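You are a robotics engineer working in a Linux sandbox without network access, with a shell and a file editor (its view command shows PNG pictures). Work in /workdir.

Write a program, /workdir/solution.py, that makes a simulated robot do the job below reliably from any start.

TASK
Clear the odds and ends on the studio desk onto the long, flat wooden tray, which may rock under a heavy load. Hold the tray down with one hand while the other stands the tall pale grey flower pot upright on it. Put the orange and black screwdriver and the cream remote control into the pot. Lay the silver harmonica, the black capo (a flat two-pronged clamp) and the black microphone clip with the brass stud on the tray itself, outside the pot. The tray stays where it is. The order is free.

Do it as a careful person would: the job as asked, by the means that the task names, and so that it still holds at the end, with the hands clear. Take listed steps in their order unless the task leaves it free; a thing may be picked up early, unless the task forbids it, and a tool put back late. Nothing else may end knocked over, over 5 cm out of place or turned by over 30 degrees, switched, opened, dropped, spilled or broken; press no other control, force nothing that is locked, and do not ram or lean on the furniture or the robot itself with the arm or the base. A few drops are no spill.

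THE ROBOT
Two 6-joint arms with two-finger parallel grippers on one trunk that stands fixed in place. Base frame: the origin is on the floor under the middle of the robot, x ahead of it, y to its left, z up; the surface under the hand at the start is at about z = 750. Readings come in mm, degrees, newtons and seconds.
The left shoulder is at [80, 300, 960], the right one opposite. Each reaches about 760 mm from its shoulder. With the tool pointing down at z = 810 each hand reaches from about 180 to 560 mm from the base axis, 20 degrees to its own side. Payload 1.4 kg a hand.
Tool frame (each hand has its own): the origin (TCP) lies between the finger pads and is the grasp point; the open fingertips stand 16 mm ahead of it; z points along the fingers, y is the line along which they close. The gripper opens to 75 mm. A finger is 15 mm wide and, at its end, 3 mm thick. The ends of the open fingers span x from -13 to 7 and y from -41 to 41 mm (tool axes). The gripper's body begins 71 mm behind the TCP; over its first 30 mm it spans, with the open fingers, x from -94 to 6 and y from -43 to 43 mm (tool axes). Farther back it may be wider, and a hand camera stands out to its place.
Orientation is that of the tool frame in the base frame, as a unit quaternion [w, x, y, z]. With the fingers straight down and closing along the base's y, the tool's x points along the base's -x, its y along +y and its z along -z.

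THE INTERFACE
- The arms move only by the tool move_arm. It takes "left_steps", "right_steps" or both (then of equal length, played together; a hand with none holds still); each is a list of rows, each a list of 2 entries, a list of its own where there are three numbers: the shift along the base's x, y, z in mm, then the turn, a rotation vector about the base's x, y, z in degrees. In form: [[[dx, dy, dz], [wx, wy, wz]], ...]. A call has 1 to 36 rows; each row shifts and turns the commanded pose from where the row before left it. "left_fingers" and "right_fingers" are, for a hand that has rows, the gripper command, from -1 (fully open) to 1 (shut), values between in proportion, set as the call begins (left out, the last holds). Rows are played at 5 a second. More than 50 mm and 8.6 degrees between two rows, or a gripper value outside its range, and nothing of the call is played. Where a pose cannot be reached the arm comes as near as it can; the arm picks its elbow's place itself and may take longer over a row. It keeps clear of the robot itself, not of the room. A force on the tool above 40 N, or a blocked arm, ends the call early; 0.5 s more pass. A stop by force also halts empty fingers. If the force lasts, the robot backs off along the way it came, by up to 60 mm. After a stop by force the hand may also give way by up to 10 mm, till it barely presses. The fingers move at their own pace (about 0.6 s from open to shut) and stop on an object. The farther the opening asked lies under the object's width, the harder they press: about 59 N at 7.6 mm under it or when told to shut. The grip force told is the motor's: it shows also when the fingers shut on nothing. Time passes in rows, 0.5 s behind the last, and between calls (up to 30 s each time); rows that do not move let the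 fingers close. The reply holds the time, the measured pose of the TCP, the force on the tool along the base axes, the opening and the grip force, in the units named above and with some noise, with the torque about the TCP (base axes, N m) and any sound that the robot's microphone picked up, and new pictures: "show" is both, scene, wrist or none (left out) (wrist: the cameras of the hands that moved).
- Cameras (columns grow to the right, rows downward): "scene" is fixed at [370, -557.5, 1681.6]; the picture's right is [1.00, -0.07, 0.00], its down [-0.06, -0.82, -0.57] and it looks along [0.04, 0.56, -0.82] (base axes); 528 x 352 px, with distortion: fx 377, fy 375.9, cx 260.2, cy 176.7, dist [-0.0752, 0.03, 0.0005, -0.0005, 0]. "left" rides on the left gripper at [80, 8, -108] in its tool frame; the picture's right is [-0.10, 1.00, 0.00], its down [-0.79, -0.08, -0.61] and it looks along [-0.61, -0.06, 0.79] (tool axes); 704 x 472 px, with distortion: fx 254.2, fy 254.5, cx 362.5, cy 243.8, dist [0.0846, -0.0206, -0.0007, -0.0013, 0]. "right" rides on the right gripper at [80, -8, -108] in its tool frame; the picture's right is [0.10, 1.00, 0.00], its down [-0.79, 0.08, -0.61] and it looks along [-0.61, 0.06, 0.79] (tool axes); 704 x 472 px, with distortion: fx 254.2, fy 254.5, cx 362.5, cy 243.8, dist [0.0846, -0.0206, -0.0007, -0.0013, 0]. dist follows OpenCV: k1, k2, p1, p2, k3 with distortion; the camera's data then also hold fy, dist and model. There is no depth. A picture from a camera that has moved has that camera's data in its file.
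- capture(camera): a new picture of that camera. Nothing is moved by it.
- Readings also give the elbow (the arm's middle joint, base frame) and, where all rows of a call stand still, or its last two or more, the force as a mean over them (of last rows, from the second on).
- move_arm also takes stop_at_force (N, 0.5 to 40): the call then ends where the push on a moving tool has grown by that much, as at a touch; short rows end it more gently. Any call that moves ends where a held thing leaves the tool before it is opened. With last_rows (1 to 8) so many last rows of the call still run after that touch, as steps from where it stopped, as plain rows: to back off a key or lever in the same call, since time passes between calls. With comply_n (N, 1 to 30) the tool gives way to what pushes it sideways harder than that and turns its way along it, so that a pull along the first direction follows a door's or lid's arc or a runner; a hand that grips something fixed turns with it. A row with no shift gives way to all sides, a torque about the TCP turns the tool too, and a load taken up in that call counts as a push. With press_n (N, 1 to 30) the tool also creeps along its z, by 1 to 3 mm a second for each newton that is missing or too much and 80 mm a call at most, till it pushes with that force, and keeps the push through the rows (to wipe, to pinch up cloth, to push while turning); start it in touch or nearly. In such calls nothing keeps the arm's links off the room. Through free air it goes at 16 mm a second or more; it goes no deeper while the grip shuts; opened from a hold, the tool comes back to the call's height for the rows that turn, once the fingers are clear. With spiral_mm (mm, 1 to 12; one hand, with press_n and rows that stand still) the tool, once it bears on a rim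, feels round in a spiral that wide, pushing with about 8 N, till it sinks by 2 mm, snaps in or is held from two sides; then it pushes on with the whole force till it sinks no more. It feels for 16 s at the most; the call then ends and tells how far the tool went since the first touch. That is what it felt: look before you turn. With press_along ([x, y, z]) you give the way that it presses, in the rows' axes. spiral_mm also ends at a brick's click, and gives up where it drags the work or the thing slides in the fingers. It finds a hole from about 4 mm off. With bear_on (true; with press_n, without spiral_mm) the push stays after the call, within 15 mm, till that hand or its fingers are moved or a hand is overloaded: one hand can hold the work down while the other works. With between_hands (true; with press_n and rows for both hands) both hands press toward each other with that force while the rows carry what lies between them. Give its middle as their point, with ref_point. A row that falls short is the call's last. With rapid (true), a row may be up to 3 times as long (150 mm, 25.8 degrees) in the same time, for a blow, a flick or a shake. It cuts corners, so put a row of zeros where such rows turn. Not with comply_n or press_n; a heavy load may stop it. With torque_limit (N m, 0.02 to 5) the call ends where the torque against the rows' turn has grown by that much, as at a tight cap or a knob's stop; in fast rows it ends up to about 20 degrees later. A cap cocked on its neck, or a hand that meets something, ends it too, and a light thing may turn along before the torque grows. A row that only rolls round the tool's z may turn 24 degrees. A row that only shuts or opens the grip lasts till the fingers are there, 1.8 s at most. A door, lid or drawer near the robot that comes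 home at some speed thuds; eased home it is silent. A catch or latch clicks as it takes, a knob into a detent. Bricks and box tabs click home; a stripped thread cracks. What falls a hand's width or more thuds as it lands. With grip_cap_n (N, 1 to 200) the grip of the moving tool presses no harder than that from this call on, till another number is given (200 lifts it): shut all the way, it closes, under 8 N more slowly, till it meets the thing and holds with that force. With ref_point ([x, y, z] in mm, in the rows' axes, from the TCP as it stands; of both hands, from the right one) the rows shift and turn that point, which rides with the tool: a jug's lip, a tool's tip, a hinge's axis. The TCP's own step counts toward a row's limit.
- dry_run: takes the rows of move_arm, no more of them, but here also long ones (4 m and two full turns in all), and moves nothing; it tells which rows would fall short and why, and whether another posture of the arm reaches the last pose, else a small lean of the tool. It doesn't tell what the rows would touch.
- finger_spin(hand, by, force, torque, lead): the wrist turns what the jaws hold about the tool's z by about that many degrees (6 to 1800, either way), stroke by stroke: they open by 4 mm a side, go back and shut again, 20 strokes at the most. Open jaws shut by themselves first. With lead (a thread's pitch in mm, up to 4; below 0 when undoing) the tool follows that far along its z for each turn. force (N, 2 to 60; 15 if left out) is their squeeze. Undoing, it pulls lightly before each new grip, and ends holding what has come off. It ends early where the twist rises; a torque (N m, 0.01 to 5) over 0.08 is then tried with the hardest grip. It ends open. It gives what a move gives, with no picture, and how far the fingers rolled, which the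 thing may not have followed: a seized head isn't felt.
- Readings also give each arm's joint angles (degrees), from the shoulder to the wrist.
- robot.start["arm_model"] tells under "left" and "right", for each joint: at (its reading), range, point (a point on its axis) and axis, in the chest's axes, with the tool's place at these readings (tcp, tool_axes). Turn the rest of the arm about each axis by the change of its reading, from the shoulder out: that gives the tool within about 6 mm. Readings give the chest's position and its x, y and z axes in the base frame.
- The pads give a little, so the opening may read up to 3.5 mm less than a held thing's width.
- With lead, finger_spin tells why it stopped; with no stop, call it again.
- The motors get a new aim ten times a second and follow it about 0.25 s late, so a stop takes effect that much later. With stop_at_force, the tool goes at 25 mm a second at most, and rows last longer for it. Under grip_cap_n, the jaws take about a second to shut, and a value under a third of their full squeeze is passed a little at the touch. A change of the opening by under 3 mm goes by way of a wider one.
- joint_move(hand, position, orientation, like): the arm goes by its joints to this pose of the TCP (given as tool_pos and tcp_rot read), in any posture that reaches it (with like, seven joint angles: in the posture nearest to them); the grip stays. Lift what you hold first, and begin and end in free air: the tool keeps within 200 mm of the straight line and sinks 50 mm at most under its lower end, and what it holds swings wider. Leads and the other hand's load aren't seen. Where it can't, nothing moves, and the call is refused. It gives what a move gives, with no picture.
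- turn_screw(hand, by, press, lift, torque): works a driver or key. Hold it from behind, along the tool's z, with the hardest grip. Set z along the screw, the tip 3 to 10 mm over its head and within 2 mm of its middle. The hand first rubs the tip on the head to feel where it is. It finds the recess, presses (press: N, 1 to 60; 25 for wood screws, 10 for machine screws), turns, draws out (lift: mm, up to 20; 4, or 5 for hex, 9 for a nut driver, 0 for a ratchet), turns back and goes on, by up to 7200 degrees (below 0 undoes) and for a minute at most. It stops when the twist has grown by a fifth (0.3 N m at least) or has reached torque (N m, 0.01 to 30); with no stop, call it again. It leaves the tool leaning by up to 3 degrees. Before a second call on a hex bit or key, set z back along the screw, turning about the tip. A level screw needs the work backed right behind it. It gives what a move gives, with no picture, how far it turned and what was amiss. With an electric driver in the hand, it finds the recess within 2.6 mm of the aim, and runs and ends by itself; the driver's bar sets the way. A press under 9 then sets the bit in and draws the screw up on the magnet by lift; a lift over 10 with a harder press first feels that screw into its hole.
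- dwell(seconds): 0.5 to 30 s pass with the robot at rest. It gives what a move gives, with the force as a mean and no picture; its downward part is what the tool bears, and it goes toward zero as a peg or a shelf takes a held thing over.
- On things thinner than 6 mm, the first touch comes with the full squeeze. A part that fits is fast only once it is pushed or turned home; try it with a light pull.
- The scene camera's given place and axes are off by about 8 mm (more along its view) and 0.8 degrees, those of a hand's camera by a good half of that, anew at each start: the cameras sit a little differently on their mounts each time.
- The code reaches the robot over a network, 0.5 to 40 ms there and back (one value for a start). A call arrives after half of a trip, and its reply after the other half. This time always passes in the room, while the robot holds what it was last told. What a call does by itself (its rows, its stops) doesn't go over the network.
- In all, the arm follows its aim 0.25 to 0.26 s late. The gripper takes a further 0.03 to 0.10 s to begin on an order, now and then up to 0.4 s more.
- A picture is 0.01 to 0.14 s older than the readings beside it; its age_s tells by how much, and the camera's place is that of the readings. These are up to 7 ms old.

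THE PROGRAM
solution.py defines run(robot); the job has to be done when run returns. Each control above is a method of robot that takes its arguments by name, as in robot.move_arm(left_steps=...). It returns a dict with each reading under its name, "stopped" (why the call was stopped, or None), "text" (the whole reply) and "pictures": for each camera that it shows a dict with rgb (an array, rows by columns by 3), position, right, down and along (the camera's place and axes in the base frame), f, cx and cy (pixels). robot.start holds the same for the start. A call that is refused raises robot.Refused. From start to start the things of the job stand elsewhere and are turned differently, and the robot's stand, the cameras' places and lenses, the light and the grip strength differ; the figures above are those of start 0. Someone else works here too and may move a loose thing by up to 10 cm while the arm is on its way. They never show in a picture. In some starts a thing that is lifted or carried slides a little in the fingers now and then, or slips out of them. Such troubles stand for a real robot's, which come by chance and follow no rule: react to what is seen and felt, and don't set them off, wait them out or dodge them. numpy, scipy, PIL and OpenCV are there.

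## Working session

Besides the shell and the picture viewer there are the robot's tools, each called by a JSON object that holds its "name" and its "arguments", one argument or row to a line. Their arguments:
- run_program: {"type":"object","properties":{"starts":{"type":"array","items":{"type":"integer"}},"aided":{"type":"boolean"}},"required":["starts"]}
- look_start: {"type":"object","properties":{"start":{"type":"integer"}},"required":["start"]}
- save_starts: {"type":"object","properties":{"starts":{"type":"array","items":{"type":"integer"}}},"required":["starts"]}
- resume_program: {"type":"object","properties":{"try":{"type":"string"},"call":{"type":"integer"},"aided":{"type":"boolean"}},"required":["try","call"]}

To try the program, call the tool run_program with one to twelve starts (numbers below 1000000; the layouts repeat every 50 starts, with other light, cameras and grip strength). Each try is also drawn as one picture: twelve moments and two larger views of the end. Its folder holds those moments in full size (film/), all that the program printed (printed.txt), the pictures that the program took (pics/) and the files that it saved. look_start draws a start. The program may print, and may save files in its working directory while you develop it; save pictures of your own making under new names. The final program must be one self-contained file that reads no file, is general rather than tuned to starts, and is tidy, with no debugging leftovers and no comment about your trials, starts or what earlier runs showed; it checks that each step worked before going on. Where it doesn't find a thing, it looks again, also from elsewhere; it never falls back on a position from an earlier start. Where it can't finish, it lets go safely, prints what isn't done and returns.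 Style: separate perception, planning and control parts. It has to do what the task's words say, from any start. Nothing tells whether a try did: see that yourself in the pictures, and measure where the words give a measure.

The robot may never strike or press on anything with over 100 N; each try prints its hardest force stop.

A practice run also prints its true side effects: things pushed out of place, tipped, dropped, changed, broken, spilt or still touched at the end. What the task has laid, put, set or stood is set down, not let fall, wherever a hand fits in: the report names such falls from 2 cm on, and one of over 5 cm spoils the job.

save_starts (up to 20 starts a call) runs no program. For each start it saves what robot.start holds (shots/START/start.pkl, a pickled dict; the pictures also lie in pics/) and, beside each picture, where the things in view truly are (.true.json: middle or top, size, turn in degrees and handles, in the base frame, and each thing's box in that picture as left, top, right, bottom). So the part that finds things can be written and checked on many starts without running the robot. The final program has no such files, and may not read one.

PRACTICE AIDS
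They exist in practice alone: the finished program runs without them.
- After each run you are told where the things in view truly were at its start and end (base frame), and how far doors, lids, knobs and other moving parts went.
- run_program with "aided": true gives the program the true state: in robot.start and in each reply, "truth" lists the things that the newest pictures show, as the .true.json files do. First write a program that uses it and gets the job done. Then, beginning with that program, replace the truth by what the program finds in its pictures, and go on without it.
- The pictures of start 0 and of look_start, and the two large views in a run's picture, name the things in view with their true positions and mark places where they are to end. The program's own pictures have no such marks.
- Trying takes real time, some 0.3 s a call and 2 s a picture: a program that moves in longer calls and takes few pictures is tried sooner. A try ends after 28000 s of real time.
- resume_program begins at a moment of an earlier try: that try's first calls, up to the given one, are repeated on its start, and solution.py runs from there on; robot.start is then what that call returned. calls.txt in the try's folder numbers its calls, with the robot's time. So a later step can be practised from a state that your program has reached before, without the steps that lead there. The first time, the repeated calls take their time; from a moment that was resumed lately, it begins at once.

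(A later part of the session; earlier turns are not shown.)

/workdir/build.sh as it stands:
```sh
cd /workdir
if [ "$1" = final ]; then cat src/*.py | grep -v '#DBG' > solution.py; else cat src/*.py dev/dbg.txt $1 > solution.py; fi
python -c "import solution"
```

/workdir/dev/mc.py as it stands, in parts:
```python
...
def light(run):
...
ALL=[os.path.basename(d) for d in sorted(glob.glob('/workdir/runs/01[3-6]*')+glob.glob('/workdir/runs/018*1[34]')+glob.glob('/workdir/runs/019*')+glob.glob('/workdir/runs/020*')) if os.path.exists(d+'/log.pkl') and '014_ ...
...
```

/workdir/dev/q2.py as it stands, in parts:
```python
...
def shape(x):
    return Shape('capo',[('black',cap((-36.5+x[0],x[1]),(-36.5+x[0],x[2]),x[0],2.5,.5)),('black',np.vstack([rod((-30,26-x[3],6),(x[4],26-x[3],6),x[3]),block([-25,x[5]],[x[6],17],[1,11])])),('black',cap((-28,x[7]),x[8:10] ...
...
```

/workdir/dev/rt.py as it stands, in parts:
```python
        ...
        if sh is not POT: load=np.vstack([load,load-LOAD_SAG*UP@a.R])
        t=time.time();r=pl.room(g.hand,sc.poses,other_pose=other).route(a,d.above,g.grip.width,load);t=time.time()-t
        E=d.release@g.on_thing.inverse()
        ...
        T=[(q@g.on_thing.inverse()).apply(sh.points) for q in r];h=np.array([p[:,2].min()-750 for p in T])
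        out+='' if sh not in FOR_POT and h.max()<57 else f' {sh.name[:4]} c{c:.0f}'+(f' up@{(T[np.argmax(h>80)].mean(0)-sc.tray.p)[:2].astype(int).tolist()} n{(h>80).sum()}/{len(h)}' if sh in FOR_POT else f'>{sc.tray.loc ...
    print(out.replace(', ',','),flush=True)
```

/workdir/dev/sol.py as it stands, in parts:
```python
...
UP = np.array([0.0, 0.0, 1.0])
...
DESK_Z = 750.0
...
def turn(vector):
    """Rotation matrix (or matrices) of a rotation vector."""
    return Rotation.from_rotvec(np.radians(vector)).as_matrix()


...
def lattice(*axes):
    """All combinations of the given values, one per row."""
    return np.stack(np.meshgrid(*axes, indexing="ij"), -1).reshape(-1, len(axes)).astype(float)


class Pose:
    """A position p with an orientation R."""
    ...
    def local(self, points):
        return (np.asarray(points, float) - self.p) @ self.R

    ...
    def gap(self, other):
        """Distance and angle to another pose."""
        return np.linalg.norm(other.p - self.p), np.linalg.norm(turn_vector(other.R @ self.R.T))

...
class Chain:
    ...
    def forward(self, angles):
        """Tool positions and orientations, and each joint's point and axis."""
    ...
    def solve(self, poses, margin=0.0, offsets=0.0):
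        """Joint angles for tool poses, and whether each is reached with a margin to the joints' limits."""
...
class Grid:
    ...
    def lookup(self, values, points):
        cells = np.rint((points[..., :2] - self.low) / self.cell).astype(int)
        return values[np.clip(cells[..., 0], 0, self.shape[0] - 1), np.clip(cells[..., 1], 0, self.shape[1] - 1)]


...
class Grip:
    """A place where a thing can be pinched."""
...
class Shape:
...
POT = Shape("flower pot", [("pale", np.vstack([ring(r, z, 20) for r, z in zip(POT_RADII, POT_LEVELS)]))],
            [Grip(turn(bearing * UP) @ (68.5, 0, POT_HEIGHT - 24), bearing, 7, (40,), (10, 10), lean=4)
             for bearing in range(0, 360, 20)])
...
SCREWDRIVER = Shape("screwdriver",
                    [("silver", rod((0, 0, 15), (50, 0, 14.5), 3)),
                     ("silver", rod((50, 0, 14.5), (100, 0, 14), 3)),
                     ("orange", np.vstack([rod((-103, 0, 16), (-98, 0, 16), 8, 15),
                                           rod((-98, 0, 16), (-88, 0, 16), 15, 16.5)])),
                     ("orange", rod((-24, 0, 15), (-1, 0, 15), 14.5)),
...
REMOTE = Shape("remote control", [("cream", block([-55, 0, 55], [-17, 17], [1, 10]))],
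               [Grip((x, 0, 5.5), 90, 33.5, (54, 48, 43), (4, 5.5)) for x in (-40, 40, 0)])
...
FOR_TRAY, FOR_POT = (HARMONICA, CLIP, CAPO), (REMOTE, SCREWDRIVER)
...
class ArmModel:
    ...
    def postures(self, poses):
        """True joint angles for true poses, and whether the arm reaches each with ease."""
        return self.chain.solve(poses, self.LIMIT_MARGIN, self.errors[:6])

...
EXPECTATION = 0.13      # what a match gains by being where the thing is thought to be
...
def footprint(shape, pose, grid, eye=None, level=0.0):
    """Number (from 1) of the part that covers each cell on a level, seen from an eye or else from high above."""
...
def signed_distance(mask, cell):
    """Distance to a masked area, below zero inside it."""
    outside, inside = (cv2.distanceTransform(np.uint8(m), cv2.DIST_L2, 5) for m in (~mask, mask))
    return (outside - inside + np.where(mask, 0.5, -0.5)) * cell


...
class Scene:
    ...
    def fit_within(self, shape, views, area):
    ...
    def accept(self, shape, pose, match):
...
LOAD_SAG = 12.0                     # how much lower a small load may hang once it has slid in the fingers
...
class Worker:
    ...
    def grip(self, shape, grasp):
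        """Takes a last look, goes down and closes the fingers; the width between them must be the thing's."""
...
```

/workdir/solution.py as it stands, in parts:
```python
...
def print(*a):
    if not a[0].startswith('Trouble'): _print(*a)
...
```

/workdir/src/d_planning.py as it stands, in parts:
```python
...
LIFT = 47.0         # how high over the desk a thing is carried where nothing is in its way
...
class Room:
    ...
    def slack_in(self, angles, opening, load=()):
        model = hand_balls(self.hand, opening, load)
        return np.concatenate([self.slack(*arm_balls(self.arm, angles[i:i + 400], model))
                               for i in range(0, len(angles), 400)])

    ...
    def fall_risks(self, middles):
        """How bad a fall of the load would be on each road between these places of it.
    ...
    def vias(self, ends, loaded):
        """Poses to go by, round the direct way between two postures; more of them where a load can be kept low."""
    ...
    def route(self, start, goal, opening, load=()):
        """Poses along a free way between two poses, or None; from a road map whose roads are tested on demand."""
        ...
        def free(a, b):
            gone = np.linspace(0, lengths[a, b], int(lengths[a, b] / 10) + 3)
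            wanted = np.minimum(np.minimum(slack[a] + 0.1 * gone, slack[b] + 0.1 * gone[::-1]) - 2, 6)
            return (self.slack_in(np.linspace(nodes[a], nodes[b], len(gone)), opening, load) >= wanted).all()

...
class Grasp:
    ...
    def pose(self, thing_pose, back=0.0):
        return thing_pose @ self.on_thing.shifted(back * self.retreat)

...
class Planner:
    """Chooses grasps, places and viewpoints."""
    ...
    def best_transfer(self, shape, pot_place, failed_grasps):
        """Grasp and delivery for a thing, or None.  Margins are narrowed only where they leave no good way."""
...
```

{"name": "run_program", "arguments": {
  "starts": [162,117,118],
  "aided": true
}}

```text
start 162: the program ran to its end; ended at 1143 s after 502 calls; force stops 0; side effects: none; picture: runs/036_start162/film.png
truly, at the start (base frame, mm): capo middle [624.0, -48.0, 756.0], turned -90.0 degrees; keyboard tray middle [500.0, -10.0, 757.0], turned -90.0 degrees; flower pot middle [670.0, -170.0, 843.0], turned -90.0 degrees; cross screwdriver middle [630.0, 100.0, 765.0], turned -90.0 degrees; remote control middle [434.0, -413.0, 755.0], turned 25.0 degrees; harmonica middle [435.0, 269.0, 760.0], turned -90.0 degrees; microphone clip middle [568.0, 263.0, 765.0], turned 179.0 degrees; fifth c mini keyboard key middle [481.0, 320.0, 767.0], turned to -0.0 degrees (shut 0.0, open 3.0); fourth b mini keyboard key middle [479.0, 338.0, 767.0], turned to -0.0 degrees (shut 0.0, open 3.0); fourth a mini keyboard key middle [476.0, 357.0, 767.0], turned to -0.0 degrees (shut 0.0, open 3.0); fourth a sharp mini keyboard key middle [498.0, 347.0, 773.0], turned to -0.0 degrees (shut 0.0, open 3.0); fourth g mini keyboard key middle [476.0, 375.0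, 767.0], turned to -0.0 degrees (shut 0.0, open 3.0); stop key middle [521.0, -323.0, 779.0], slid to -0.0 (shut 0.0, open 3.0); fourth g sharp mini keyboard key middle [499.0, 365.0, 773.0], turned to -0.0 degrees (shut 0.0, open 3.0); play key middle [521.0, -351.0, 779.0], slid to -0.0 (shut 0.0, open 3.0); fourth f mini keyboard key middle [481.0, 394.0, 767.0], turned to -0.0 degrees (shut 0.0, open 3.0)
truly, at the end (base frame, mm): capo middle [503.0, -163.0, 764.0], turned -98.0 degrees; keyboard tray middle [501.0, -10.0, 757.0], turned -90.0 degrees; flower pot middle [517.0, -39.0, 851.0], turned -91.0 degrees; cross screwdriver middle [524.0, -45.0, 850.0], turned 174.0 degrees; remote control middle [473.0, -260.0, 767.0], turned -165.0 degrees; harmonica middle [512.0, 170.0, 768.0], turned 6.0 degrees; microphone clip middle [501.0, 101.0, 773.0], turned 179.0 degrees; fifth c mini keyboard key middle [481.0, 320.0, 767.0], turned to -0.0 degrees (shut 0.0, open 3.0); fourth b mini keyboard key middle [479.0, 338.0, 767.0], turned to -0.0 degrees (shut 0.0, open 3.0); fourth a mini keyboard key middle [476.0, 357.0, 767.0], turned to -0.0 degrees (shut 0.0, open 3.0); fourth g mini keyboard key middle [476.0, 375.0, 767.0], turned to -0.0 degrees (shut 0.0, open 3.0); fourth a sharp mini keyboard key middle [498.0, 347.0, 773.0], turned to -0.0 degrees (shut 0.0, open 3.0); fourth f mini keyboard key middle [481.0, 394.0, 767.0], turned to -0.0 degrees (shut 0.0, open 3.0); fourth g sharp mini keyboard key middle [499.0, 365.0, 773.0], turned to -0.0 degrees (shut 0.0, open 3.0); stop key middle [521.0, -323.0, 779.0], slid to -0.0 (shut 0.0, open 3.0); second a piano key middle [356.0, 321.0, 668.0], turned to -0.0 degrees (shut 0.0, open 4.0)
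truly, parts that move: fifth c mini keyboard key turns from 0 (shut) to 3 (open) degrees: -0 at the start, -0 to -0 on the way, -0 at the end; fourth b mini keyboard key turns from 0 (shut) to 3 (open) degrees: -0 at the start, -0 to -0 on the way, -0 at the end; fourth a mini keyboard key turns from 0 (shut) to 3 (open) degrees: -0 at the start, -0 to -0 on the way, -0 at the end; fourth a sharp mini keyboard key turns from 0 (shut) to 3 (open) degrees: -0 at the start, -0 to -0 on the way, -0 at the end; fourth g mini keyboard key turns from 0 (shut) to 3 (open) degrees: -0 at the start, -0 to -0 on the way, -0 at the end; stop key slides from 0 (shut) to 3 (open) mm: -0 at the start, -0 to -0 on the way, -0 at the end; fourth g sharp mini keyboard key turns from 0 (shut) to 3 (open) degrees: -0 at the start, -0 to -0 on the way, -0 at the end; play key slides from 0 (shut) to 3 (open) mm: -0 at the start, -0 to -0 on the way, -0 at the end
Not done: remote control.

start 117: the program ran to its end; ended at 1069 s after 504 calls; force stops 0; side effects: remote on the floor; harmonica was let fall 4 cm into its place; picture: runs/036_start117/film.png
truly, at the start (base frame, mm): capo middle [524.0, -48.0, 756.0], turned -90.0 degrees; keyboard tray middle [400.0, -10.0, 757.0], turned -90.0 degrees; flower pot middle [570.0, -170.0, 843.0], turned -90.0 degrees; cross screwdriver middle [530.0, 100.0, 765.0], turned -90.0 degrees; remote control middle [335.0, -377.0, 755.0], turned -22.0 degrees; harmonica middle [335.0, 269.0, 760.0], turned -90.0 degrees; microphone clip middle [393.0, 257.0, 765.0], turned 82.0 degrees; stop key middle [421.0, -323.0, 779.0], slid to -0.0 (shut 0.0, open 3.0); play key middle [421.0, -351.0, 779.0], slid to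 -0.0 (shut 0.0, open 3.0); fifth c mini keyboard key middle [381.0, 320.0, 767.0], turned to -0.0 degrees (shut 0.0, open 3.0); fourth a sharp mini keyboard key middle [398.0, 347.0, 773.0], turned to -0.0 degrees (shut 0.0, open 3.0); fourth b mini keyboard key middle [379.0, 338.0, 767.0], turned to -0.0 degrees (shut 0.0, open 3.0); fourth g sharp mini keyboard key middle [399.0, 365.0, 773.0], turned to -0.0 degrees (shut 0.0, open 3.0); solo key middle [472.0, -323.0, 779.0], slid to -0.0 (shut 0.0, open 3.0); record key middle [421.0, -379.0, 779.0], slid to -0.0 (shut 0.0, open 3.0); fourth a mini keyboard key middle [376.0, 357.0, 767.0], turned to -0.0 degrees (shut 0.0, open 3.0)
truly, at the end (base frame, mm): capo middle [404.0, -172.0, 764.0], turned -90.0 degrees; keyboard tray middle [400.0, -10.0, 757.0], turned -90.0 degrees; flower pot middle [414.0, -53.0, 851.0], turned -82.0 degrees; cross screwdriver middle [443.0, -51.0, 862.0], turned 162.0 degrees; harmonica middle [365.0, 265.0, 764.0], turned -62.0 degrees; microphone clip middle [395.0, 101.0, 773.0], turned 104.0 degrees; fifth c mini keyboard key middle [385.0, 321.0, 767.0], turned to -0.0 degrees (shut 0.0, open 3.0); fourth b mini keyboard key middle [383.0, 338.0, 767.0], turned to -0.0 degrees (shut 0.0, open 3.0); fourth a mini keyboard key middle [380.0, 357.0, 767.0], turned to -0.0 degrees (shut 0.0, open 3.0); fourth a sharp mini keyboard key middle [403.0, 348.0, 773.0], turned to -0.0 degrees (shut 0.0, open 3.0); fourth g mini keyboard key middle [380.0, 375.0, 767.0], turned to -0.0 degrees (shut 0.0, open 3.0); fourth g sharp mini keyboard key middle [403.0, 366.0, 773.0], turned to -0.0 degrees (shut 0.0, open 3.0); stop key middle [421.0, -323.0, 779.0], slid to -0.0 (shut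 0.0, open 3.0); fourth f sharp mini keyboard key middle [403.0, 384.0, 773.0], turned to -0.0 degrees (shut 0.0, open 3.0); fourth f mini keyboard key middle [384.0, 394.0, 767.0], turned to -0.0 degrees (shut 0.0, open 3.0); play key middle [421.0, -351.0, 779.0], slid to -0.0 (shut 0.0, open 3.0)
truly, parts that move: stop key slides from 0 (shut) to 3 (open) mm: -0 at the start, -0 to -0 on the way, -0 at the end; play key slides from 0 (shut) to 3 (open) mm: -0 at the start, -0 to -0 on the way, -0 at the end; fifth c mini keyboard key turns from 0 (shut) to 3 (open) degrees: -0 at the start, -0 to -0 on the way, -0 at the end; fourth a sharp mini keyboard key turns from 0 (shut) to 3 (open) degrees: -0 at the start, -0 to -0 on the way, -0 at the end; fourth b mini keyboard key turns from 0 (shut) to 3 (open) degrees: -0 at the start, -0 to -0 on the way, -0 at the end; fourth g sharp mini keyboard key turns from 0 (shut) to 3 (open) degrees: -0 at the start, -0 to -0 on the way, -0 at the end; solo key slides from 0 (shut) to 3 (open) mm: -0 at the start, -0 to -0 on the way, -0 at the end; record key slides from 0 (shut) to 3 (open) mm: -0 at the start, -0 to -0 on the way, -0 at the end
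Not done: harmonica, remote control.

start 118: the program ran to its end; ended at 1033 s after 485 calls; force stops 0; side effects: remote was dropped, not set down; picture: runs/036_start118/film.png
truly, at the start (base frame, mm): capo middle [524.0, -48.0, 756.0], turned -90.0 degrees; keyboard tray middle [400.0, -10.0, 757.0], turned -90.0 degrees; flower pot middle [570.0, -170.0, 843.0], turned -90.0 degrees; cross screwdriver middle [530.0, 100.0, 765.0], turned -90.0 degrees; remote control middle [335.0, -315.0, 755.0], turned 0.0 degrees; harmonica middle [377.0, 262.0, 760.0], turned 16.0 degrees; microphone clip middle [532.0, 250.0, 765.0], turned -174.0 degrees; stop key middle [421.0, -323.0, 779.0], slid to -0.0 (shut 0.0, open 3.0); play key middle [421.0, -351.0, 779.0], slid to -0.0 (shut 0.0, open 3.0); fifth c mini keyboard key middle [381.0, 320.0, 767.0], turned to -0.0 degrees (shut 0.0, open 3.0); fourth a sharp mini keyboard key middle [398.0, 347.0, 773.0], turned to -0.0 degrees (shut 0.0, open 3.0); fourth b mini keyboard key middle [379.0, 338.0, 767.0], turned to -0.0 degrees (shut 0.0, open 3.0); solo key middle [472.0, -323.0, 779.0], slid to -0.0 (shut 0.0, open 3.0); fourth g sharp mini keyboard key middle [399.0, 365.0, 773.0], turned to -0.0 degrees (shut 0.0, open 3.0); fourth a mini keyboard key middle [376.0, 357.0, 767.0], turned to -0.0 degrees (shut 0.0, open 3.0); record key middle [421.0, -379.0, 779.0], slid to -0.0 (shut 0.0, open 3.0)
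truly, at the end (base frame, mm): capo middle [404.0, -173.0, 764.0], turned -86.0 degrees; keyboard tray middle [401.0, -10.0, 757.0], turned -90.0 degrees; flower pot middle [418.0, -45.0, 851.0], turned -66.0 degrees; cross screwdriver middle [576.0, 180.0, 770.0], turned 167.0 degrees; harmonica middle [411.0, 102.0, 768.0], turned 5.0 degrees; microphone clip middle [400.0, 171.0, 773.0], turned 178.0 degrees; fifth c mini keyboard key middle [381.0, 320.0, 767.0], turned to -0.0 degrees (shut 0.0, open 3.0); fourth b mini keyboard key middle [379.0, 338.0, 767.0], turned to -0.0 degrees (shut 0.0, open 3.0); fourth a mini keyboard key middle [376.0, 357.0, 767.0], turned to -0.0 degrees (shut 0.0, open 3.0); stop key middle [421.0, -323.0, 779.0], slid to -0.0 (shut 0.0, open 3.0); fourth a sharp mini keyboard key middle [398.0, 347.0, 773.0], turned to -0.0 degrees (shut 0.0, open 3.0); fourth g mini keyboard key middle [376.0, 375.0, 767.0], turned to -0.0 degrees (shut 0.0, open 3.0); fourth g sharp mini keyboard key middle [399.0, 365.0, 773.0], turned to -0.0 degrees (shut 0.0, open 3.0); play key middle [421.0, -351.0, 779.0], slid to -0.0 (shut 0.0, open 3.0); fourth f sharp mini keyboard key middle [400.0, 383.0, 773.0], turned to -0.0 degrees (shut 0.0, open 3.0); fourth f mini keyboard key middle [381.0, 394.0, 767.0], turned to -0.0 degrees (shut 0.0, open 3.0)
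truly, parts that move: stop key slides from 0 (shut) to 3 (open) mm: -0 at the start, -0 to -0 on the way, -0 at the end; play key slides from 0 (shut) to 3 (open) mm: -0 at the start, -0 to -0 on the way, -0 at the end; fifth c mini keyboard key turns from 0 (shut) to 3 (open) degrees: -0 at the start, -0 to -0 on the way, -0 at the end; fourth a sharp mini keyboard key turns from 0 (shut) to 3 (open) degrees: -0 at the start, -0 to -0 on the way, -0 at the end; fourth b mini keyboard key turns from 0 (shut) to 3 (open) degrees: -0 at the start, -0 to -0 on the way, -0 at the end; solo key slides from 0 (shut) to 3 (open) mm: -0 at the start, -0 to -0 on the way, -0 at the end; fourth g sharp mini keyboard key turns from 0 (shut) to 3 (open) degrees: -0 at the start, -0 to -0 on the way, -0 at the end; fourth a mini keyboard key turns from 0 (shut) to 3 (open) degrees: -0 at the start, -0 to -0 on the way, -0 at the end
Not done: remote control, screwdriver.
```

```bash
cd /workdir && sh s.sh 036
```

```text
== 036_start117
 flow:.77 scre:.75 remo:.79 harm:.68 capo:.74 micr:.80 <pot place 30 6>
 micr c4.5 l0/70[-110 -1 8.] micr:.94 micr:.93 <drop 4 9 [-3. 199. 68.]> <S> micr:.85
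 micr c3.8 l0/70[-110 -1 8.] micr:.94 micr:.92 <drop 1 5 [-0. 182. 74.]> <S> micr:.84
 micr c4.2 l0/70[-110 -1 8.] micr:.94 micr:.92 micr:.94
 harm c4.5 l0/48[-180 11 8.] harm:.85 harm:.84 <drop 1 10 [-63. 268. 68.]> <S> harm:.84
 harm c4.9 l0/48[-180 11 8.] harm:.95 harm:.95 <drop 2 15 [-65. 260. 68.]> <S> harm:.41(3,4)t90 harm:.44(1,4)t90 harm:.41(1,6)t90 harm:.45(2,4)t90 ... <the harmonica is nowhere to be seen> <S> harm:.39(2,4)t90 harm:.45t90 harm:.41(1,5)t90 harm:.46(2,4)t90
 harm c4.2 l0/48[-180 11 8.] harm:.66t90 harm:.68t90 <the fingers closed to 20 mm on the harmonica, not to 27>
 harm c5.1 l2/48[-180 11 8.] harm:.67t90 harm:.68t90 <the fingers closed to 20 mm on the harmonica, not to 27>
 capo c6.8 l1/62[160 -1 8.] capo:.00 capo:.99(-0,-5) <drop 1 12 [111. -14. 52.]> <S> capo:.68t3
 capo c7.1 r0/75[160 -1 8.] capo:.79t3 capo:.80(4,2)t3 <drop 1 11 [74. -26. 58.]> <S> capo:.72t13
 capo c7.3 l1/62[160 -1 8.] capo:.95t13 capo:.95t13 capo:.93(-1,-6) <pot place 30 6>
 flow c.3 r9/40[31 26 8.] flow:.85 flow:.84 <drop 5 11 [45. -96. 211.]> <S> flow:.58(-4,0)t5 <pot place 30 6>
 flow c.5 r8/40[31 26 8.] flow:.71(9,0)t5 flow:.83(-6,3)t5 <drop 2 7 [38. -53. 226.]> <S> flow:.58(-8,-2)t7 <pot place 30 6>
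 flow c.7 r9/40[31 26 8.] flow:.81(-9,1)t7 flow:.81(-6,2)t7 flow:.89
 remo c4.7 r0/54[45 33 82.] remo:.00 remo:.00 <drop 13 30 [-118. -294. 245.]> <#336 heard=thud, click, click, click> <S> ... remo:.44(64,-154) remo:.18(146,-115) remo:.20(61,-156) <the remote control is nowhere to be seen> <S> ... remo:.45(66,-153) remo:.18(146,-115) remo:.20(62,-156) <the remote control is nowhere to be seen> <S> ... remo:.45(64,-154)
 PLAN remote control none <no hand can take the remote control from where it seems to be> <S> ... remo:.70(64,-153)
 PLAN remote control none <no hand can take the remote control from where it seems to be>
 scre c.8 l0/54[45 44 122.] scre:.96 scre:.96 <drop 17 34 [119. 156. 228.]> <S> scre:.70(4,0)t101
 scre c2.1 l0/54[45 39 127.] scre:.89(4,0)t101 scre:.89(4,0)t101 PK[-4,-5,-9]t93 <drop 3 30 [63. 240. 105.]> <S> scre:.75(4,-4)t105
 scre c.8 l0/54[45 44 122.] scre:.93(4,-3)t105 scre:.93t105 PK[-4,-2,-3]t97 PK[-1,6,-4]t8 <inpot 0.0612 0.0826> flow:.86 micr:.97 capo:.89
== 036_start118
 flow:.75 scre:.77 remo:.88 harm:.84 capo:.78 micr:.77 <pot place 30 8>
 harm c5.1 l0/48[-120 11 8.] harm:.88 harm:.86 <drop 6 9 [8. 175. 68.]> <S> harm:.82
 harm c4.6 l0/48[-110 11 8.] harm:.90 harm:.89 <drop 1 4 [11. 156. 70.]> <S> harm:.83
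 harm c4.5 l0/48[-110 11 8.] harm:.91 harm:.90 <#59 stopped in row 3 (left hand): the held thing left the tool; the comman> <a move was stopped in row 3 (left hand): the held thing left the tool> <S> harm:.84
 harm c4.3 l0/48[-110 11 8.] harm:.94 harm:.93 harm:.93
 micr c3.1 l0/70[-170 -1 8.] micr:.91 micr:.88 <drop 5 10 [71. 223. 70.]> <S> micr:.84
 micr c3.0 l0/70[-180 -1 8.] micr:.93 micr:.92 <drop 2 6 [59. 221. 69.]> <S> micr:.82(-2,-4)t12
 micr c3.2 l0/70[-180 -1 8.] micr:.91t12 micr:.92t12 micr:.82
 capo c6.9 l1/62[160 -1 8.] capo:.01 capo:.00 <drop 1 12 [109. -19. 53.]> <S> capo:.80
 capo c8.6 r0/75[160 -1 8.] capo:.90 capo:.91 <drop 1 10 [66. -43. 58.]> <S> capo:.74t14
 capo c7.1 l1/62[160 -1 8.] capo:.94t14 capo:.93t14 capo:.95(-2,-8) <pot place 30 8>
 flow c.0 r9/40[30 26 8.] flow:.85 flow:.84 PK[-3,10,-1]t2 <drop 1 11 [85. -146. 215.]> <S> flow:.56(-7,13) <pot place 30 9>
 flow c.1 r10/40[30 26 8.] flow:.86
 flow c.0 r9/40[30 26 8.] flow:.87 flow:.85 PK[-4,7,-5]t1 <drop 5 9 [15. -72. 212.]> <S> flow:.56(-9,-0)t8 <pot place 30 9>
 flow c.3 r9/40[30 26 8.] flow:.81(-10,2)t8 flow:.79(-13,4)t8 PK[0,4,4]t-4 flow:.86
 remo c9.9 r0/54[35 25 9.] remo:.00 remo:.99 <drop 12 22 [-30. -160. 256.]> <#316 heard=thud> <S> remo:.63(3,4)t5
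 remo c42.3 r0/54[51 47 152.] remo:.87(7,8)t5 remo:.88(8,12)t5 PK[-9,-11,10]t4 <drop 9 21 [-60. -181. 230.]> <#336 heard=click> <#337 heard=thud> <S> ... <the remote control is nowhere to be seen> <S> ... <the remote control is nowhere to be seen> <S> ... <the remote control is nowhere to be seen>
 scre c.9 l0/54[35 47 122.] scre:.96 scre:.96 <drop 16 33 [139. 157. 256.]> <#429 heard=thud> <S> scre:.46(8,-3)t136
 scre c148.8 l2/37[29 44 185.] scre:.63(13,-7)t136 scre:.60(13,-12)t136 <the fingers did not get down beside the screwdriver>
 scre c176.1 l2/37[29 17 174.] scre:.58(14,-11)t101 scre:.58(16,-13)t101 <the fingers did not get down beside the screwdriver>
 PLAN screwdriver none <no hand can take the screwdriver from where it seems to be> <S> scre:.57t98
 scre c9.2 l1/39[29 21 163.] scre:.57(8,-9)t98
 PLAN screwdriver none <no hand can take the screwdriver from where it seems to be> flow:.72(6,4) harm:.92 micr:.89 capo:.89
== 036_start162
 flow:.78 scre:.73 remo:.86 harm:.73 capo:.77 micr:.76 <pot place 30 12>
 micr c4.5 l0/70[-110 -1 8.] micr:.95 micr:.91 <drop 1 10 [62. 258. 63.]> <S> micr:.80
 micr c4.2 l0/70[-110 -1 8.] micr:.96 micr:.95 <drop 4 9 [39. 187. 66.]> <S> micr:.75
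 micr c4.7 l0/70[-100 -1 8.] micr:.91 micr:.89 <#56 stopped in row 7 (left hand): the held thing left the tool; the comman> <a move was stopped in row 7 (left hand): the held thing left the tool> <S> micr:.74
 micr c4.7 l0/70[-100 -1 8.] micr:.89 micr:.87 <#74 stopped in row 5 (left hand): the held thing left the tool; the comman> <a move was stopped in row 5 (left hand): the held thing left the tool> <S> micr:.78
 micr c4.3 l0/70[-110 -1 8.] micr:.95 micr:.93 micr:.97
 harm c4.2 l0/48[-180 11 8.] harm:.95 harm:.94 <drop 10 17 [12. 260. 67.]> <S> harm:.76
 harm c3.6 l0/48[-180 11 8.] harm:.89 harm:.90 PK[-1,-2,0]t4 <drop 1 6 [11. 248. 61.]> <S> harm:.80
 harm c8.6 l2/37[-180 11 8.] harm:.87 harm:.86 PK[0,1,1]t4 harm:.93
 capo c9.9 r0/75[160 -1 8.] capo:.83 capo:.82 <drop 1 9 [62. -51. 54.]> <S> capo:.73t12
 capo c11.6 r3/24[160 -1 8.] capo:.73(-4,-1)t12 capo:.66 <something was moved as the hand reached for the capo>
 capo c13.1 r3/24[160 -1 8.] capo:.84 capo:.80 PK[-1,-1,4]t13 <drop 3 9 [44. -86. 64.]> <S> capo:.77
 capo c6.0 r0/75[160 -1 8.] capo:.89 capo:.91 capo:.86 <pot place 30 12>
 flow c1.8 r7/40[30 26 8.] flow:.78 flow:.78 PK[-7,-4,-8]t1 <drop 1 10 [94. -108. 212.]> <S> flow:.57(-4,6) <pot place 30 11>
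 flow c1.4 r8/40[30 26 8.] flow:.80
 flow c1.4 r8/40[30 26 8.] flow:.77(-1,-6) flow:.82 PK[-7,-4,0]t1 <drop 5 9 [13. -67. 214.]> <S> flow:.50(16,-18) <pot place 30 11>
 flow c.7 r9/40[30 26 8.] flow:.67
 flow c.4 r9/40[30 26 8.] flow:.80 flow:.81 PK[-1,5,3]t4 flow:.82(5,-3)
 remo c6.3 r0/54[14 50 94.] remo:.02 remo:.02 <drop 8 31 [-32. -254. 137.]> <S> remo:.86t6
 remo c14.8 r0/54[29 26 9.] remo:.99t6 remo:.99t6 <drop 7 22 [-17. -200. 181.]> <#363 heard=thud> <S> remo:.28(10,-11)t90 remo:.67(21,306)t90
 PLAN remote control none <no hand can take the remote control from where it seems to be> <S> ... <the remote control is nowhere to be seen> <S> ... <the remote control is nowhere to be seen>
 scre c3.3 l0/54[35 52 122.] scre:.98 scre:.97 <drop 11 34 [128. 202. 138.]> <S> scre:.83t79
 scre c12.8 l0/54[27 28 151.] scre:.92(-2,4)t79 scre:.94(-0,7)t79 PK[-2,-8,-4]t78 <drop 5 30 [140. 173. 134.]> <S> scre:.80t115
 scre c12.9 l0/54[27 28 151.] scre:.87(-2,4)t115 scre:.85(0,5)t115 PK[-2,-7,-6]t115 PK[-2,-2,-5]t20 <inpot 0.0743 0.0944> flow:.68(8,-3) harm:.92 micr:.88 capo:.89
```

```bash
cd /workdir && python - <<'E'
from dev.ed import sub
sub('d',
('''    def fall_risks(''','''    def vias(self'''),
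'''    def roads(self, starts, ends, load):
        """Lengths and costs of the roads from some postures to others.

        With a load, a road costs the more the worse a fall would be: from high up, and near the desk's edge,
        the gear or the other things.
        """
        (p, R, _, _), (q, S, _, _) = self.arm.chain.forward(starts), self.arm.chain.forward(ends)
        lengths = np.maximum(np.linalg.norm(p[:, None] - q, axis=2), 3 * abs(starts[:, None] - ends).max(2))
        risks, grid = 0, self.scene.grid
        if len(load):
            things = np.any([footprint(shape, pose, grid) for shape, pose in self.poses.items()], 0)
            hazard = (1 + 8 * np.exp(-self.scene.front_edge.local(grid.points(DESK_Z))[..., 0].clip(-30) / 50)
                      + 6 * np.exp(-self.gear.clip(0) / 40)
                      + 2 * np.exp(-signed_distance(things, grid.cell).clip(0) / 30))
            for share in np.linspace(0.1, 0.9, 5):
                points = share * (p + R @ load.mean(0))[:, None] + (1 - share) * (q + S @ load.mean(0))
                risks += grid.lookup(hazard, points) * np.minimum((points[..., 2] - DESK_Z) / 120, 1) ** 2 / 5
        return lengths, 20 + lengths * (1 + risks)

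    def stopover(self, start, goal, opening, load):
        """The best pose to carry a load to, low over the desk, before it is raised toward a high goal."""
        ends, _ = self.arm.chain.solve([start, goal], offsets=self.arm.errors[:6])
        poses = [Pose(np.r_[goal.p[:2] + (x, y), start.p[2] + 12], turn(yaw * UP) @ start.R)
                 for x, y, yaw in lattice(range(-60, 151, 35), range(-240, 241, 40), range(-180, 180, 30))]
        angles, reached = self.arm.postures(poses)
        costs = self.roads(ends, angles, load)[1].sum(0)
        return poses[np.where(reached & (self.slack_in(angles, opening, load) > 10), costs, np.inf).argmin()]

    def way(self, start, goal, opening, load=()):
        """A route on which a load stays low for as long as that is worth it, or None."""
        if len(load) and goal.p[2] > start.p[2] + 100:
            stop = self.stopover(start, goal, opening, load)
            legs = self.route(start, stop, opening, load), self.route(stop, goal, opening, load)
            if all(legs):
                return legs[0] + legs[1]
        return self.route(start, goal, opening, load)

''',
('''        places, facings, _, _ = self.arm.chain.forward(nodes)''','''        def free(a, b):'''),
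'''        lengths, costs = self.roads(nodes, nodes, load)

''',
'''        return poses[np.where(reached & (self.slack_in(angles, opening, load) > 10), costs, np.inf).argmin()]
''','''        free = np.flatnonzero(reached & (self.slack_in(angles, opening, load) > 10))
        return poses[free[costs[free].argmin()]] if len(free) else None
''',
'''before it is raised toward a high goal."""''','''before it is raised toward a high goal; or None."""''',
'''        if len(load) and goal.p[2] > start.p[2] + 100:
            stop = self.stopover(start, goal, opening, load)
''','''        stop = len(load) and goal.p[2] > start.p[2] + 100 and self.stopover(start, goal, opening, load)
        if stop:
''')
sub('e','room.route(arms.pose(hand)','room.way(arms.pose(hand)',
'''abs(width - grasp.grip.width) > 5:''','''not -grasp.grip.thinner < width - grasp.grip.width < 5:''')
sub('s','''in which the fingers close


@dataclass''','''in which the fingers close
    thinner: float = 5.0    # how much thinner the thing may turn out there


@dataclass''',
'''                  [Grip((x, 0, 10.5), 90, 27, (48, 42, 37), (3, 8), 10, abs(x) / 15) for x in (0, -15, 15, -30, 30)])''',
'''                  [Grip((x, 0, 10.5), 90, 27, (48, 42, 37), (3, 8), 10, abs(x) / 15, thinner=11)
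                   for x in (0, -15, 15, -30, 30)])''',
'''HARMONICA = Shape(''','''# The harmonica may also come to lie on its narrow side.
HARMONICA = Shape(''')
sub('c','''        return self.accept(shape, *self.fit_within(shape, views, area))
''','''        pose, match = self.fit_within(shape, views, area)
        if shape in self.poses and shape is not POT:
            match += EXPECTATION * max(1 - pose.gap(self.poses[shape])[0] / 120, 0)
        return self.accept(shape, pose, match)
''')
E
sed -i 's/other_pose=other).route(/other_pose=other).way(/; s/ n{(h>80).sum()}\/{len(h)}/ x>{min(p.mean(0)[0] for p,k in zip(T,h) if k>80)-sc.tray.p[0]:.0f} n{(h>80).sum()}\/{len(h)}/' dev/rt.py
sh build.sh; cd dev; python -c "import lib"; (timeout 570 python rt.py 0 3 > /tmp/a2 2>&1 &) ; timeout 570 python rt.py 1 3; sleep 45; cat /tmp/a2
```

```text
2: remo c4 up@[76,-169] x>36 n17/43,scre c1 up@[119,196] x>44 n27/34 2s i139,
3: remo c15 up@[35,-232] x>36 n20/38,scre c12 up@[108,108] x>25 n20/23,
10: remo c7 up@[3,-169] x>4 n19/39,scre c1 up@[117,218] x>40 n27/35 2s i107,
8: remo c4 up@[89,-190] x>36 n20/37,scre c1 up@[107,212] x>35 n26/35 3s i92,
29: remo c7 up@[21,-247] x>21 n17/31,scre c2 up@[123,189] x>45 n26/35 2s i77,
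14: remo c7 up@[115,-147] x>37 n19/53 2s i36,scre c1 up@[107,212] x>36 n26/35 3s i118,
17: remo c4 up@[-86,-312] x>-191 n52/64 22s i22,scre c1 up@[123,152] x>38 n29/32 3s i164,
20: remo c5 up@[-202,-307] x>-272 n44/68 10s i25,scre c2 up@[123,154] x>41 n30/32 2s i133,
1: remo c5 up@[-179,-255] x>-270 n42/58 14s i37,scre c1 up@[121,188] x>44 n27/35 3s i129,
5: remo c6 up@[98,-162] x>41 n19/49,scre c1 up@[123,152] x>36 n29/31 2s i100,
9: remo c10 up@[27,-179] x>27 n19/34 1s i61,scre c6 up@[101,150] x>56 n21/25 2s i33,
7: remo c5 up@[-193,-292] x>-273 n47/58 16s i34,scre c1 up@[116,187] x>43 n27/35 2s i77,
21: remo c7 up@[60,-187] x>50 n20/48,scre c5 up@[113,194] x>45 n25/35 2s i113,
13: remo c5 up@[107,-154] x>37 n20/49,scre c1 up@[93,216] x>44 n26/36 2s i119,
16: remo c4 up@[-86,-304] x>-87 n22/37 3s i36,scre c1 up@[119,188] x>43 n27/34 3s i85,
19: remo c6 up@[26,-179] x>27 n16/33,scre c1 up@[121,209] x>44 n28/35 3s i167,
23: remo c10 up@[21,-192] x>22 n18/32,scre c1 up@[129,152] x>44 n21/33 2s i159,
```

```bash
cd /workdir/dev && pkill -f rt.py; cat > t3.py <<'E'
from mc import *
pl=Planner(None);sh=REMOTE
for run in [r for r in ALL if r[9:] in sys.argv[1:]]:
    sc,first,end=light(run);pl.scene=sc;sc.poses={**{s:end[s] for s in FOR_TRAY},POT:Pose(end[POT].p),sh:first[sh],SCREWDRIVER:first[SCREWDRIVER]}
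    place=np.r_[end[POT].p[:2],758];g,d=pl.best_transfer(sh,place,[]);P=sc.poses.pop(sh);a=g.pose(P,LIFT);load=g.on_thing.local(sh.points);load=np.vstack([load,load-LOAD_SAG*UP@a.R])
    room=pl.room(g.hand,sc.poses);stop=room.stopover(a,d.above,33,load)
    print(run,sc.tray.p,round(P.yaw))
    for Q in (a,stop,d.above,d.release):
        q,ok=room.arm.postures([Q]);s=room.slack_in(q,33,load);D=room.dbg[0];print('  ',(Q.p-sc.tray.p).round(),q[0].round(),ok,s.round(),np.unravel_index(D.argmin(),D.shape)[0],D.shape[0],Q.R[:,2])
E
python t3.py 7 20 16 13
```

```text
015_start7 [448.97 -64.26 750.  ] 78
   [ -87. -364.   63.] [-42.  41. 101.  55.  64.  56.] [ True] [14.] 11 16 [ 0.1   0.49 -0.87]
   [ 106. -202.   75.] [-10.  56.  67.  56.  60.  91.] [ True] [27.] 4 11 [ 0.1   0.49 -0.87]
   [ 26. -42. 326.] [ 29.  26.  53.  69. 106.  24.] [ True] [45.] 8 10 [ 0.57  0.   -0.82]
   [ 26. -42. 130.] [ 29.  25. 101.  23. 106.  24.] [ True] [1.] 8 10 [ 0.57  0.   -0.82]
018_start13 [444.92 -51.03 750.  ] -87
   [ -69. -325.   63.] [  8.  28. 122.  33. 120. -84.] [ True] [34.] 8 14 [ 0.02 -0.5  -0.87]
   [ 109. -203.   75.] [-9. 68. 45. 74. 61. 77.] [ True] [22.] 8 11 [-0.02  0.5  -0.87]
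   [ 29. -43. 326.] [ 30.  28.  51.  70. 107.  25.] [ True] [45.] 8 10 [ 0.57  0.   -0.82]
   [ 29. -43. 130.] [ 30.  26.  99.  24. 107.  25.] [ True] [1.] 8 10 [ 0.57  0.   -0.82]
019_start16 [444.29 -69.92 750.  ] 61
   [ -95. -378.   63.] [-48.  34. 112.  44.  62.  69.] [ True] [2.] 0 17 [ 0.24  0.44 -0.87]
   [  80. -231.   75.] [-15.  42.  94.  35.  61. 107.] [ True] [16.] 0 12 [ 0.24  0.44 -0.87]
   [ 35. -31. 326.] [ 29.  28.  50.  70. 106.  24.] [ True] [45.] 8 10 [ 0.57  0.   -0.82]
   [ 35. -31. 130.] [ 29.  27.  98.  23. 106.  24.] [ True] [1.] 8 10 [ 0.57  0.   -0.82]
020_start20 [448.6   41.88 750.  ] 61
   [ -89. -395.   63.] [-33.  24. 129.  30.  60.  85.] [ True] [2.] 0 17 [ 0.24  0.44 -0.87]
   [ 108. -191.   75.] [ 3. 62. 56. 61. 60. 92.] [ True] [15.] 8 11 [-0.01  0.5  -0.87]
   [ 28. -31. 328.] [38. 36. 39. 65. 95.  6.] [ True] [43.] 8 10 [ 0.56  0.32 -0.77]
   [ 28. -31. 132.] [38. 33. 91. 16. 95.  6.] [ True] [1.] 8 10 [ 0.56  0.32 -0.77]
```

```bash
cd /workdir && ls . src dev && wc -l src/*.py && cat build.sh
```

```text
.:
build.sh
dev
n.sh
pics
runs
s.sh
shots
solution.py
src
start0
tab.py
tab2.py

dev:
ba.py
c1.py
c2.py
c3.py
c4.py
c5.py
c6.py
c7.py
c8.py
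c9.py
cam.py
common.txt
dbg.txt
drops.txt
ed.py
ev1.py
ev2.py
ev3.py
exp1.txt
exp2.txt
exp3.txt
exp4.txt
f1.py
fing.pkl
fing.py
fit.py
fr.py
fr2.py
fr3.py
g1.py
g2.py
kin.py
lib.py
light
mc.py
mem.py
ms.py
mv.py
o1.txt
o2.txt
only_survey.txt
p1.py
pl1.py
pl2.py
pl3.py
pl4.py
pl5.py
pl6.py
pl7.py
pl8.py
pv.py
q1.py
q2.py
q3.py
q4.py
res.txt
rest.py
rt.py
s1.py
sol.py
src_012
src_014
src_018
src_022
src_025
src_027
src_033
st.py
stud.py
sv.py
t1.py
t2.py
t3.py
v1.py
v2.py
v3.py
v4.py
v5.py
v6.py
v7.py
w1.py
w2.py
w3.py
w4.py
w5.py
w6.py
w7.py
w8.py
w9.py

src:
a_base.py
a_shapes.py
b_calib.py
c_perception.py
d_planning.py
e_control.py
   245 src/a_base.py
   110 src/a_shapes.py
   294 src/b_calib.py
   545 src/c_perception.py
   505 src/d_planning.py
   475 src/e_control.py
  2174 total
cd /workdir
if [ "$1" = final ]; then cat src/*.py | grep -v '#DBG' > solution.py; else cat src/*.py dev/dbg.txt $1 > solution.py; fi
python -c "import solution" 
```

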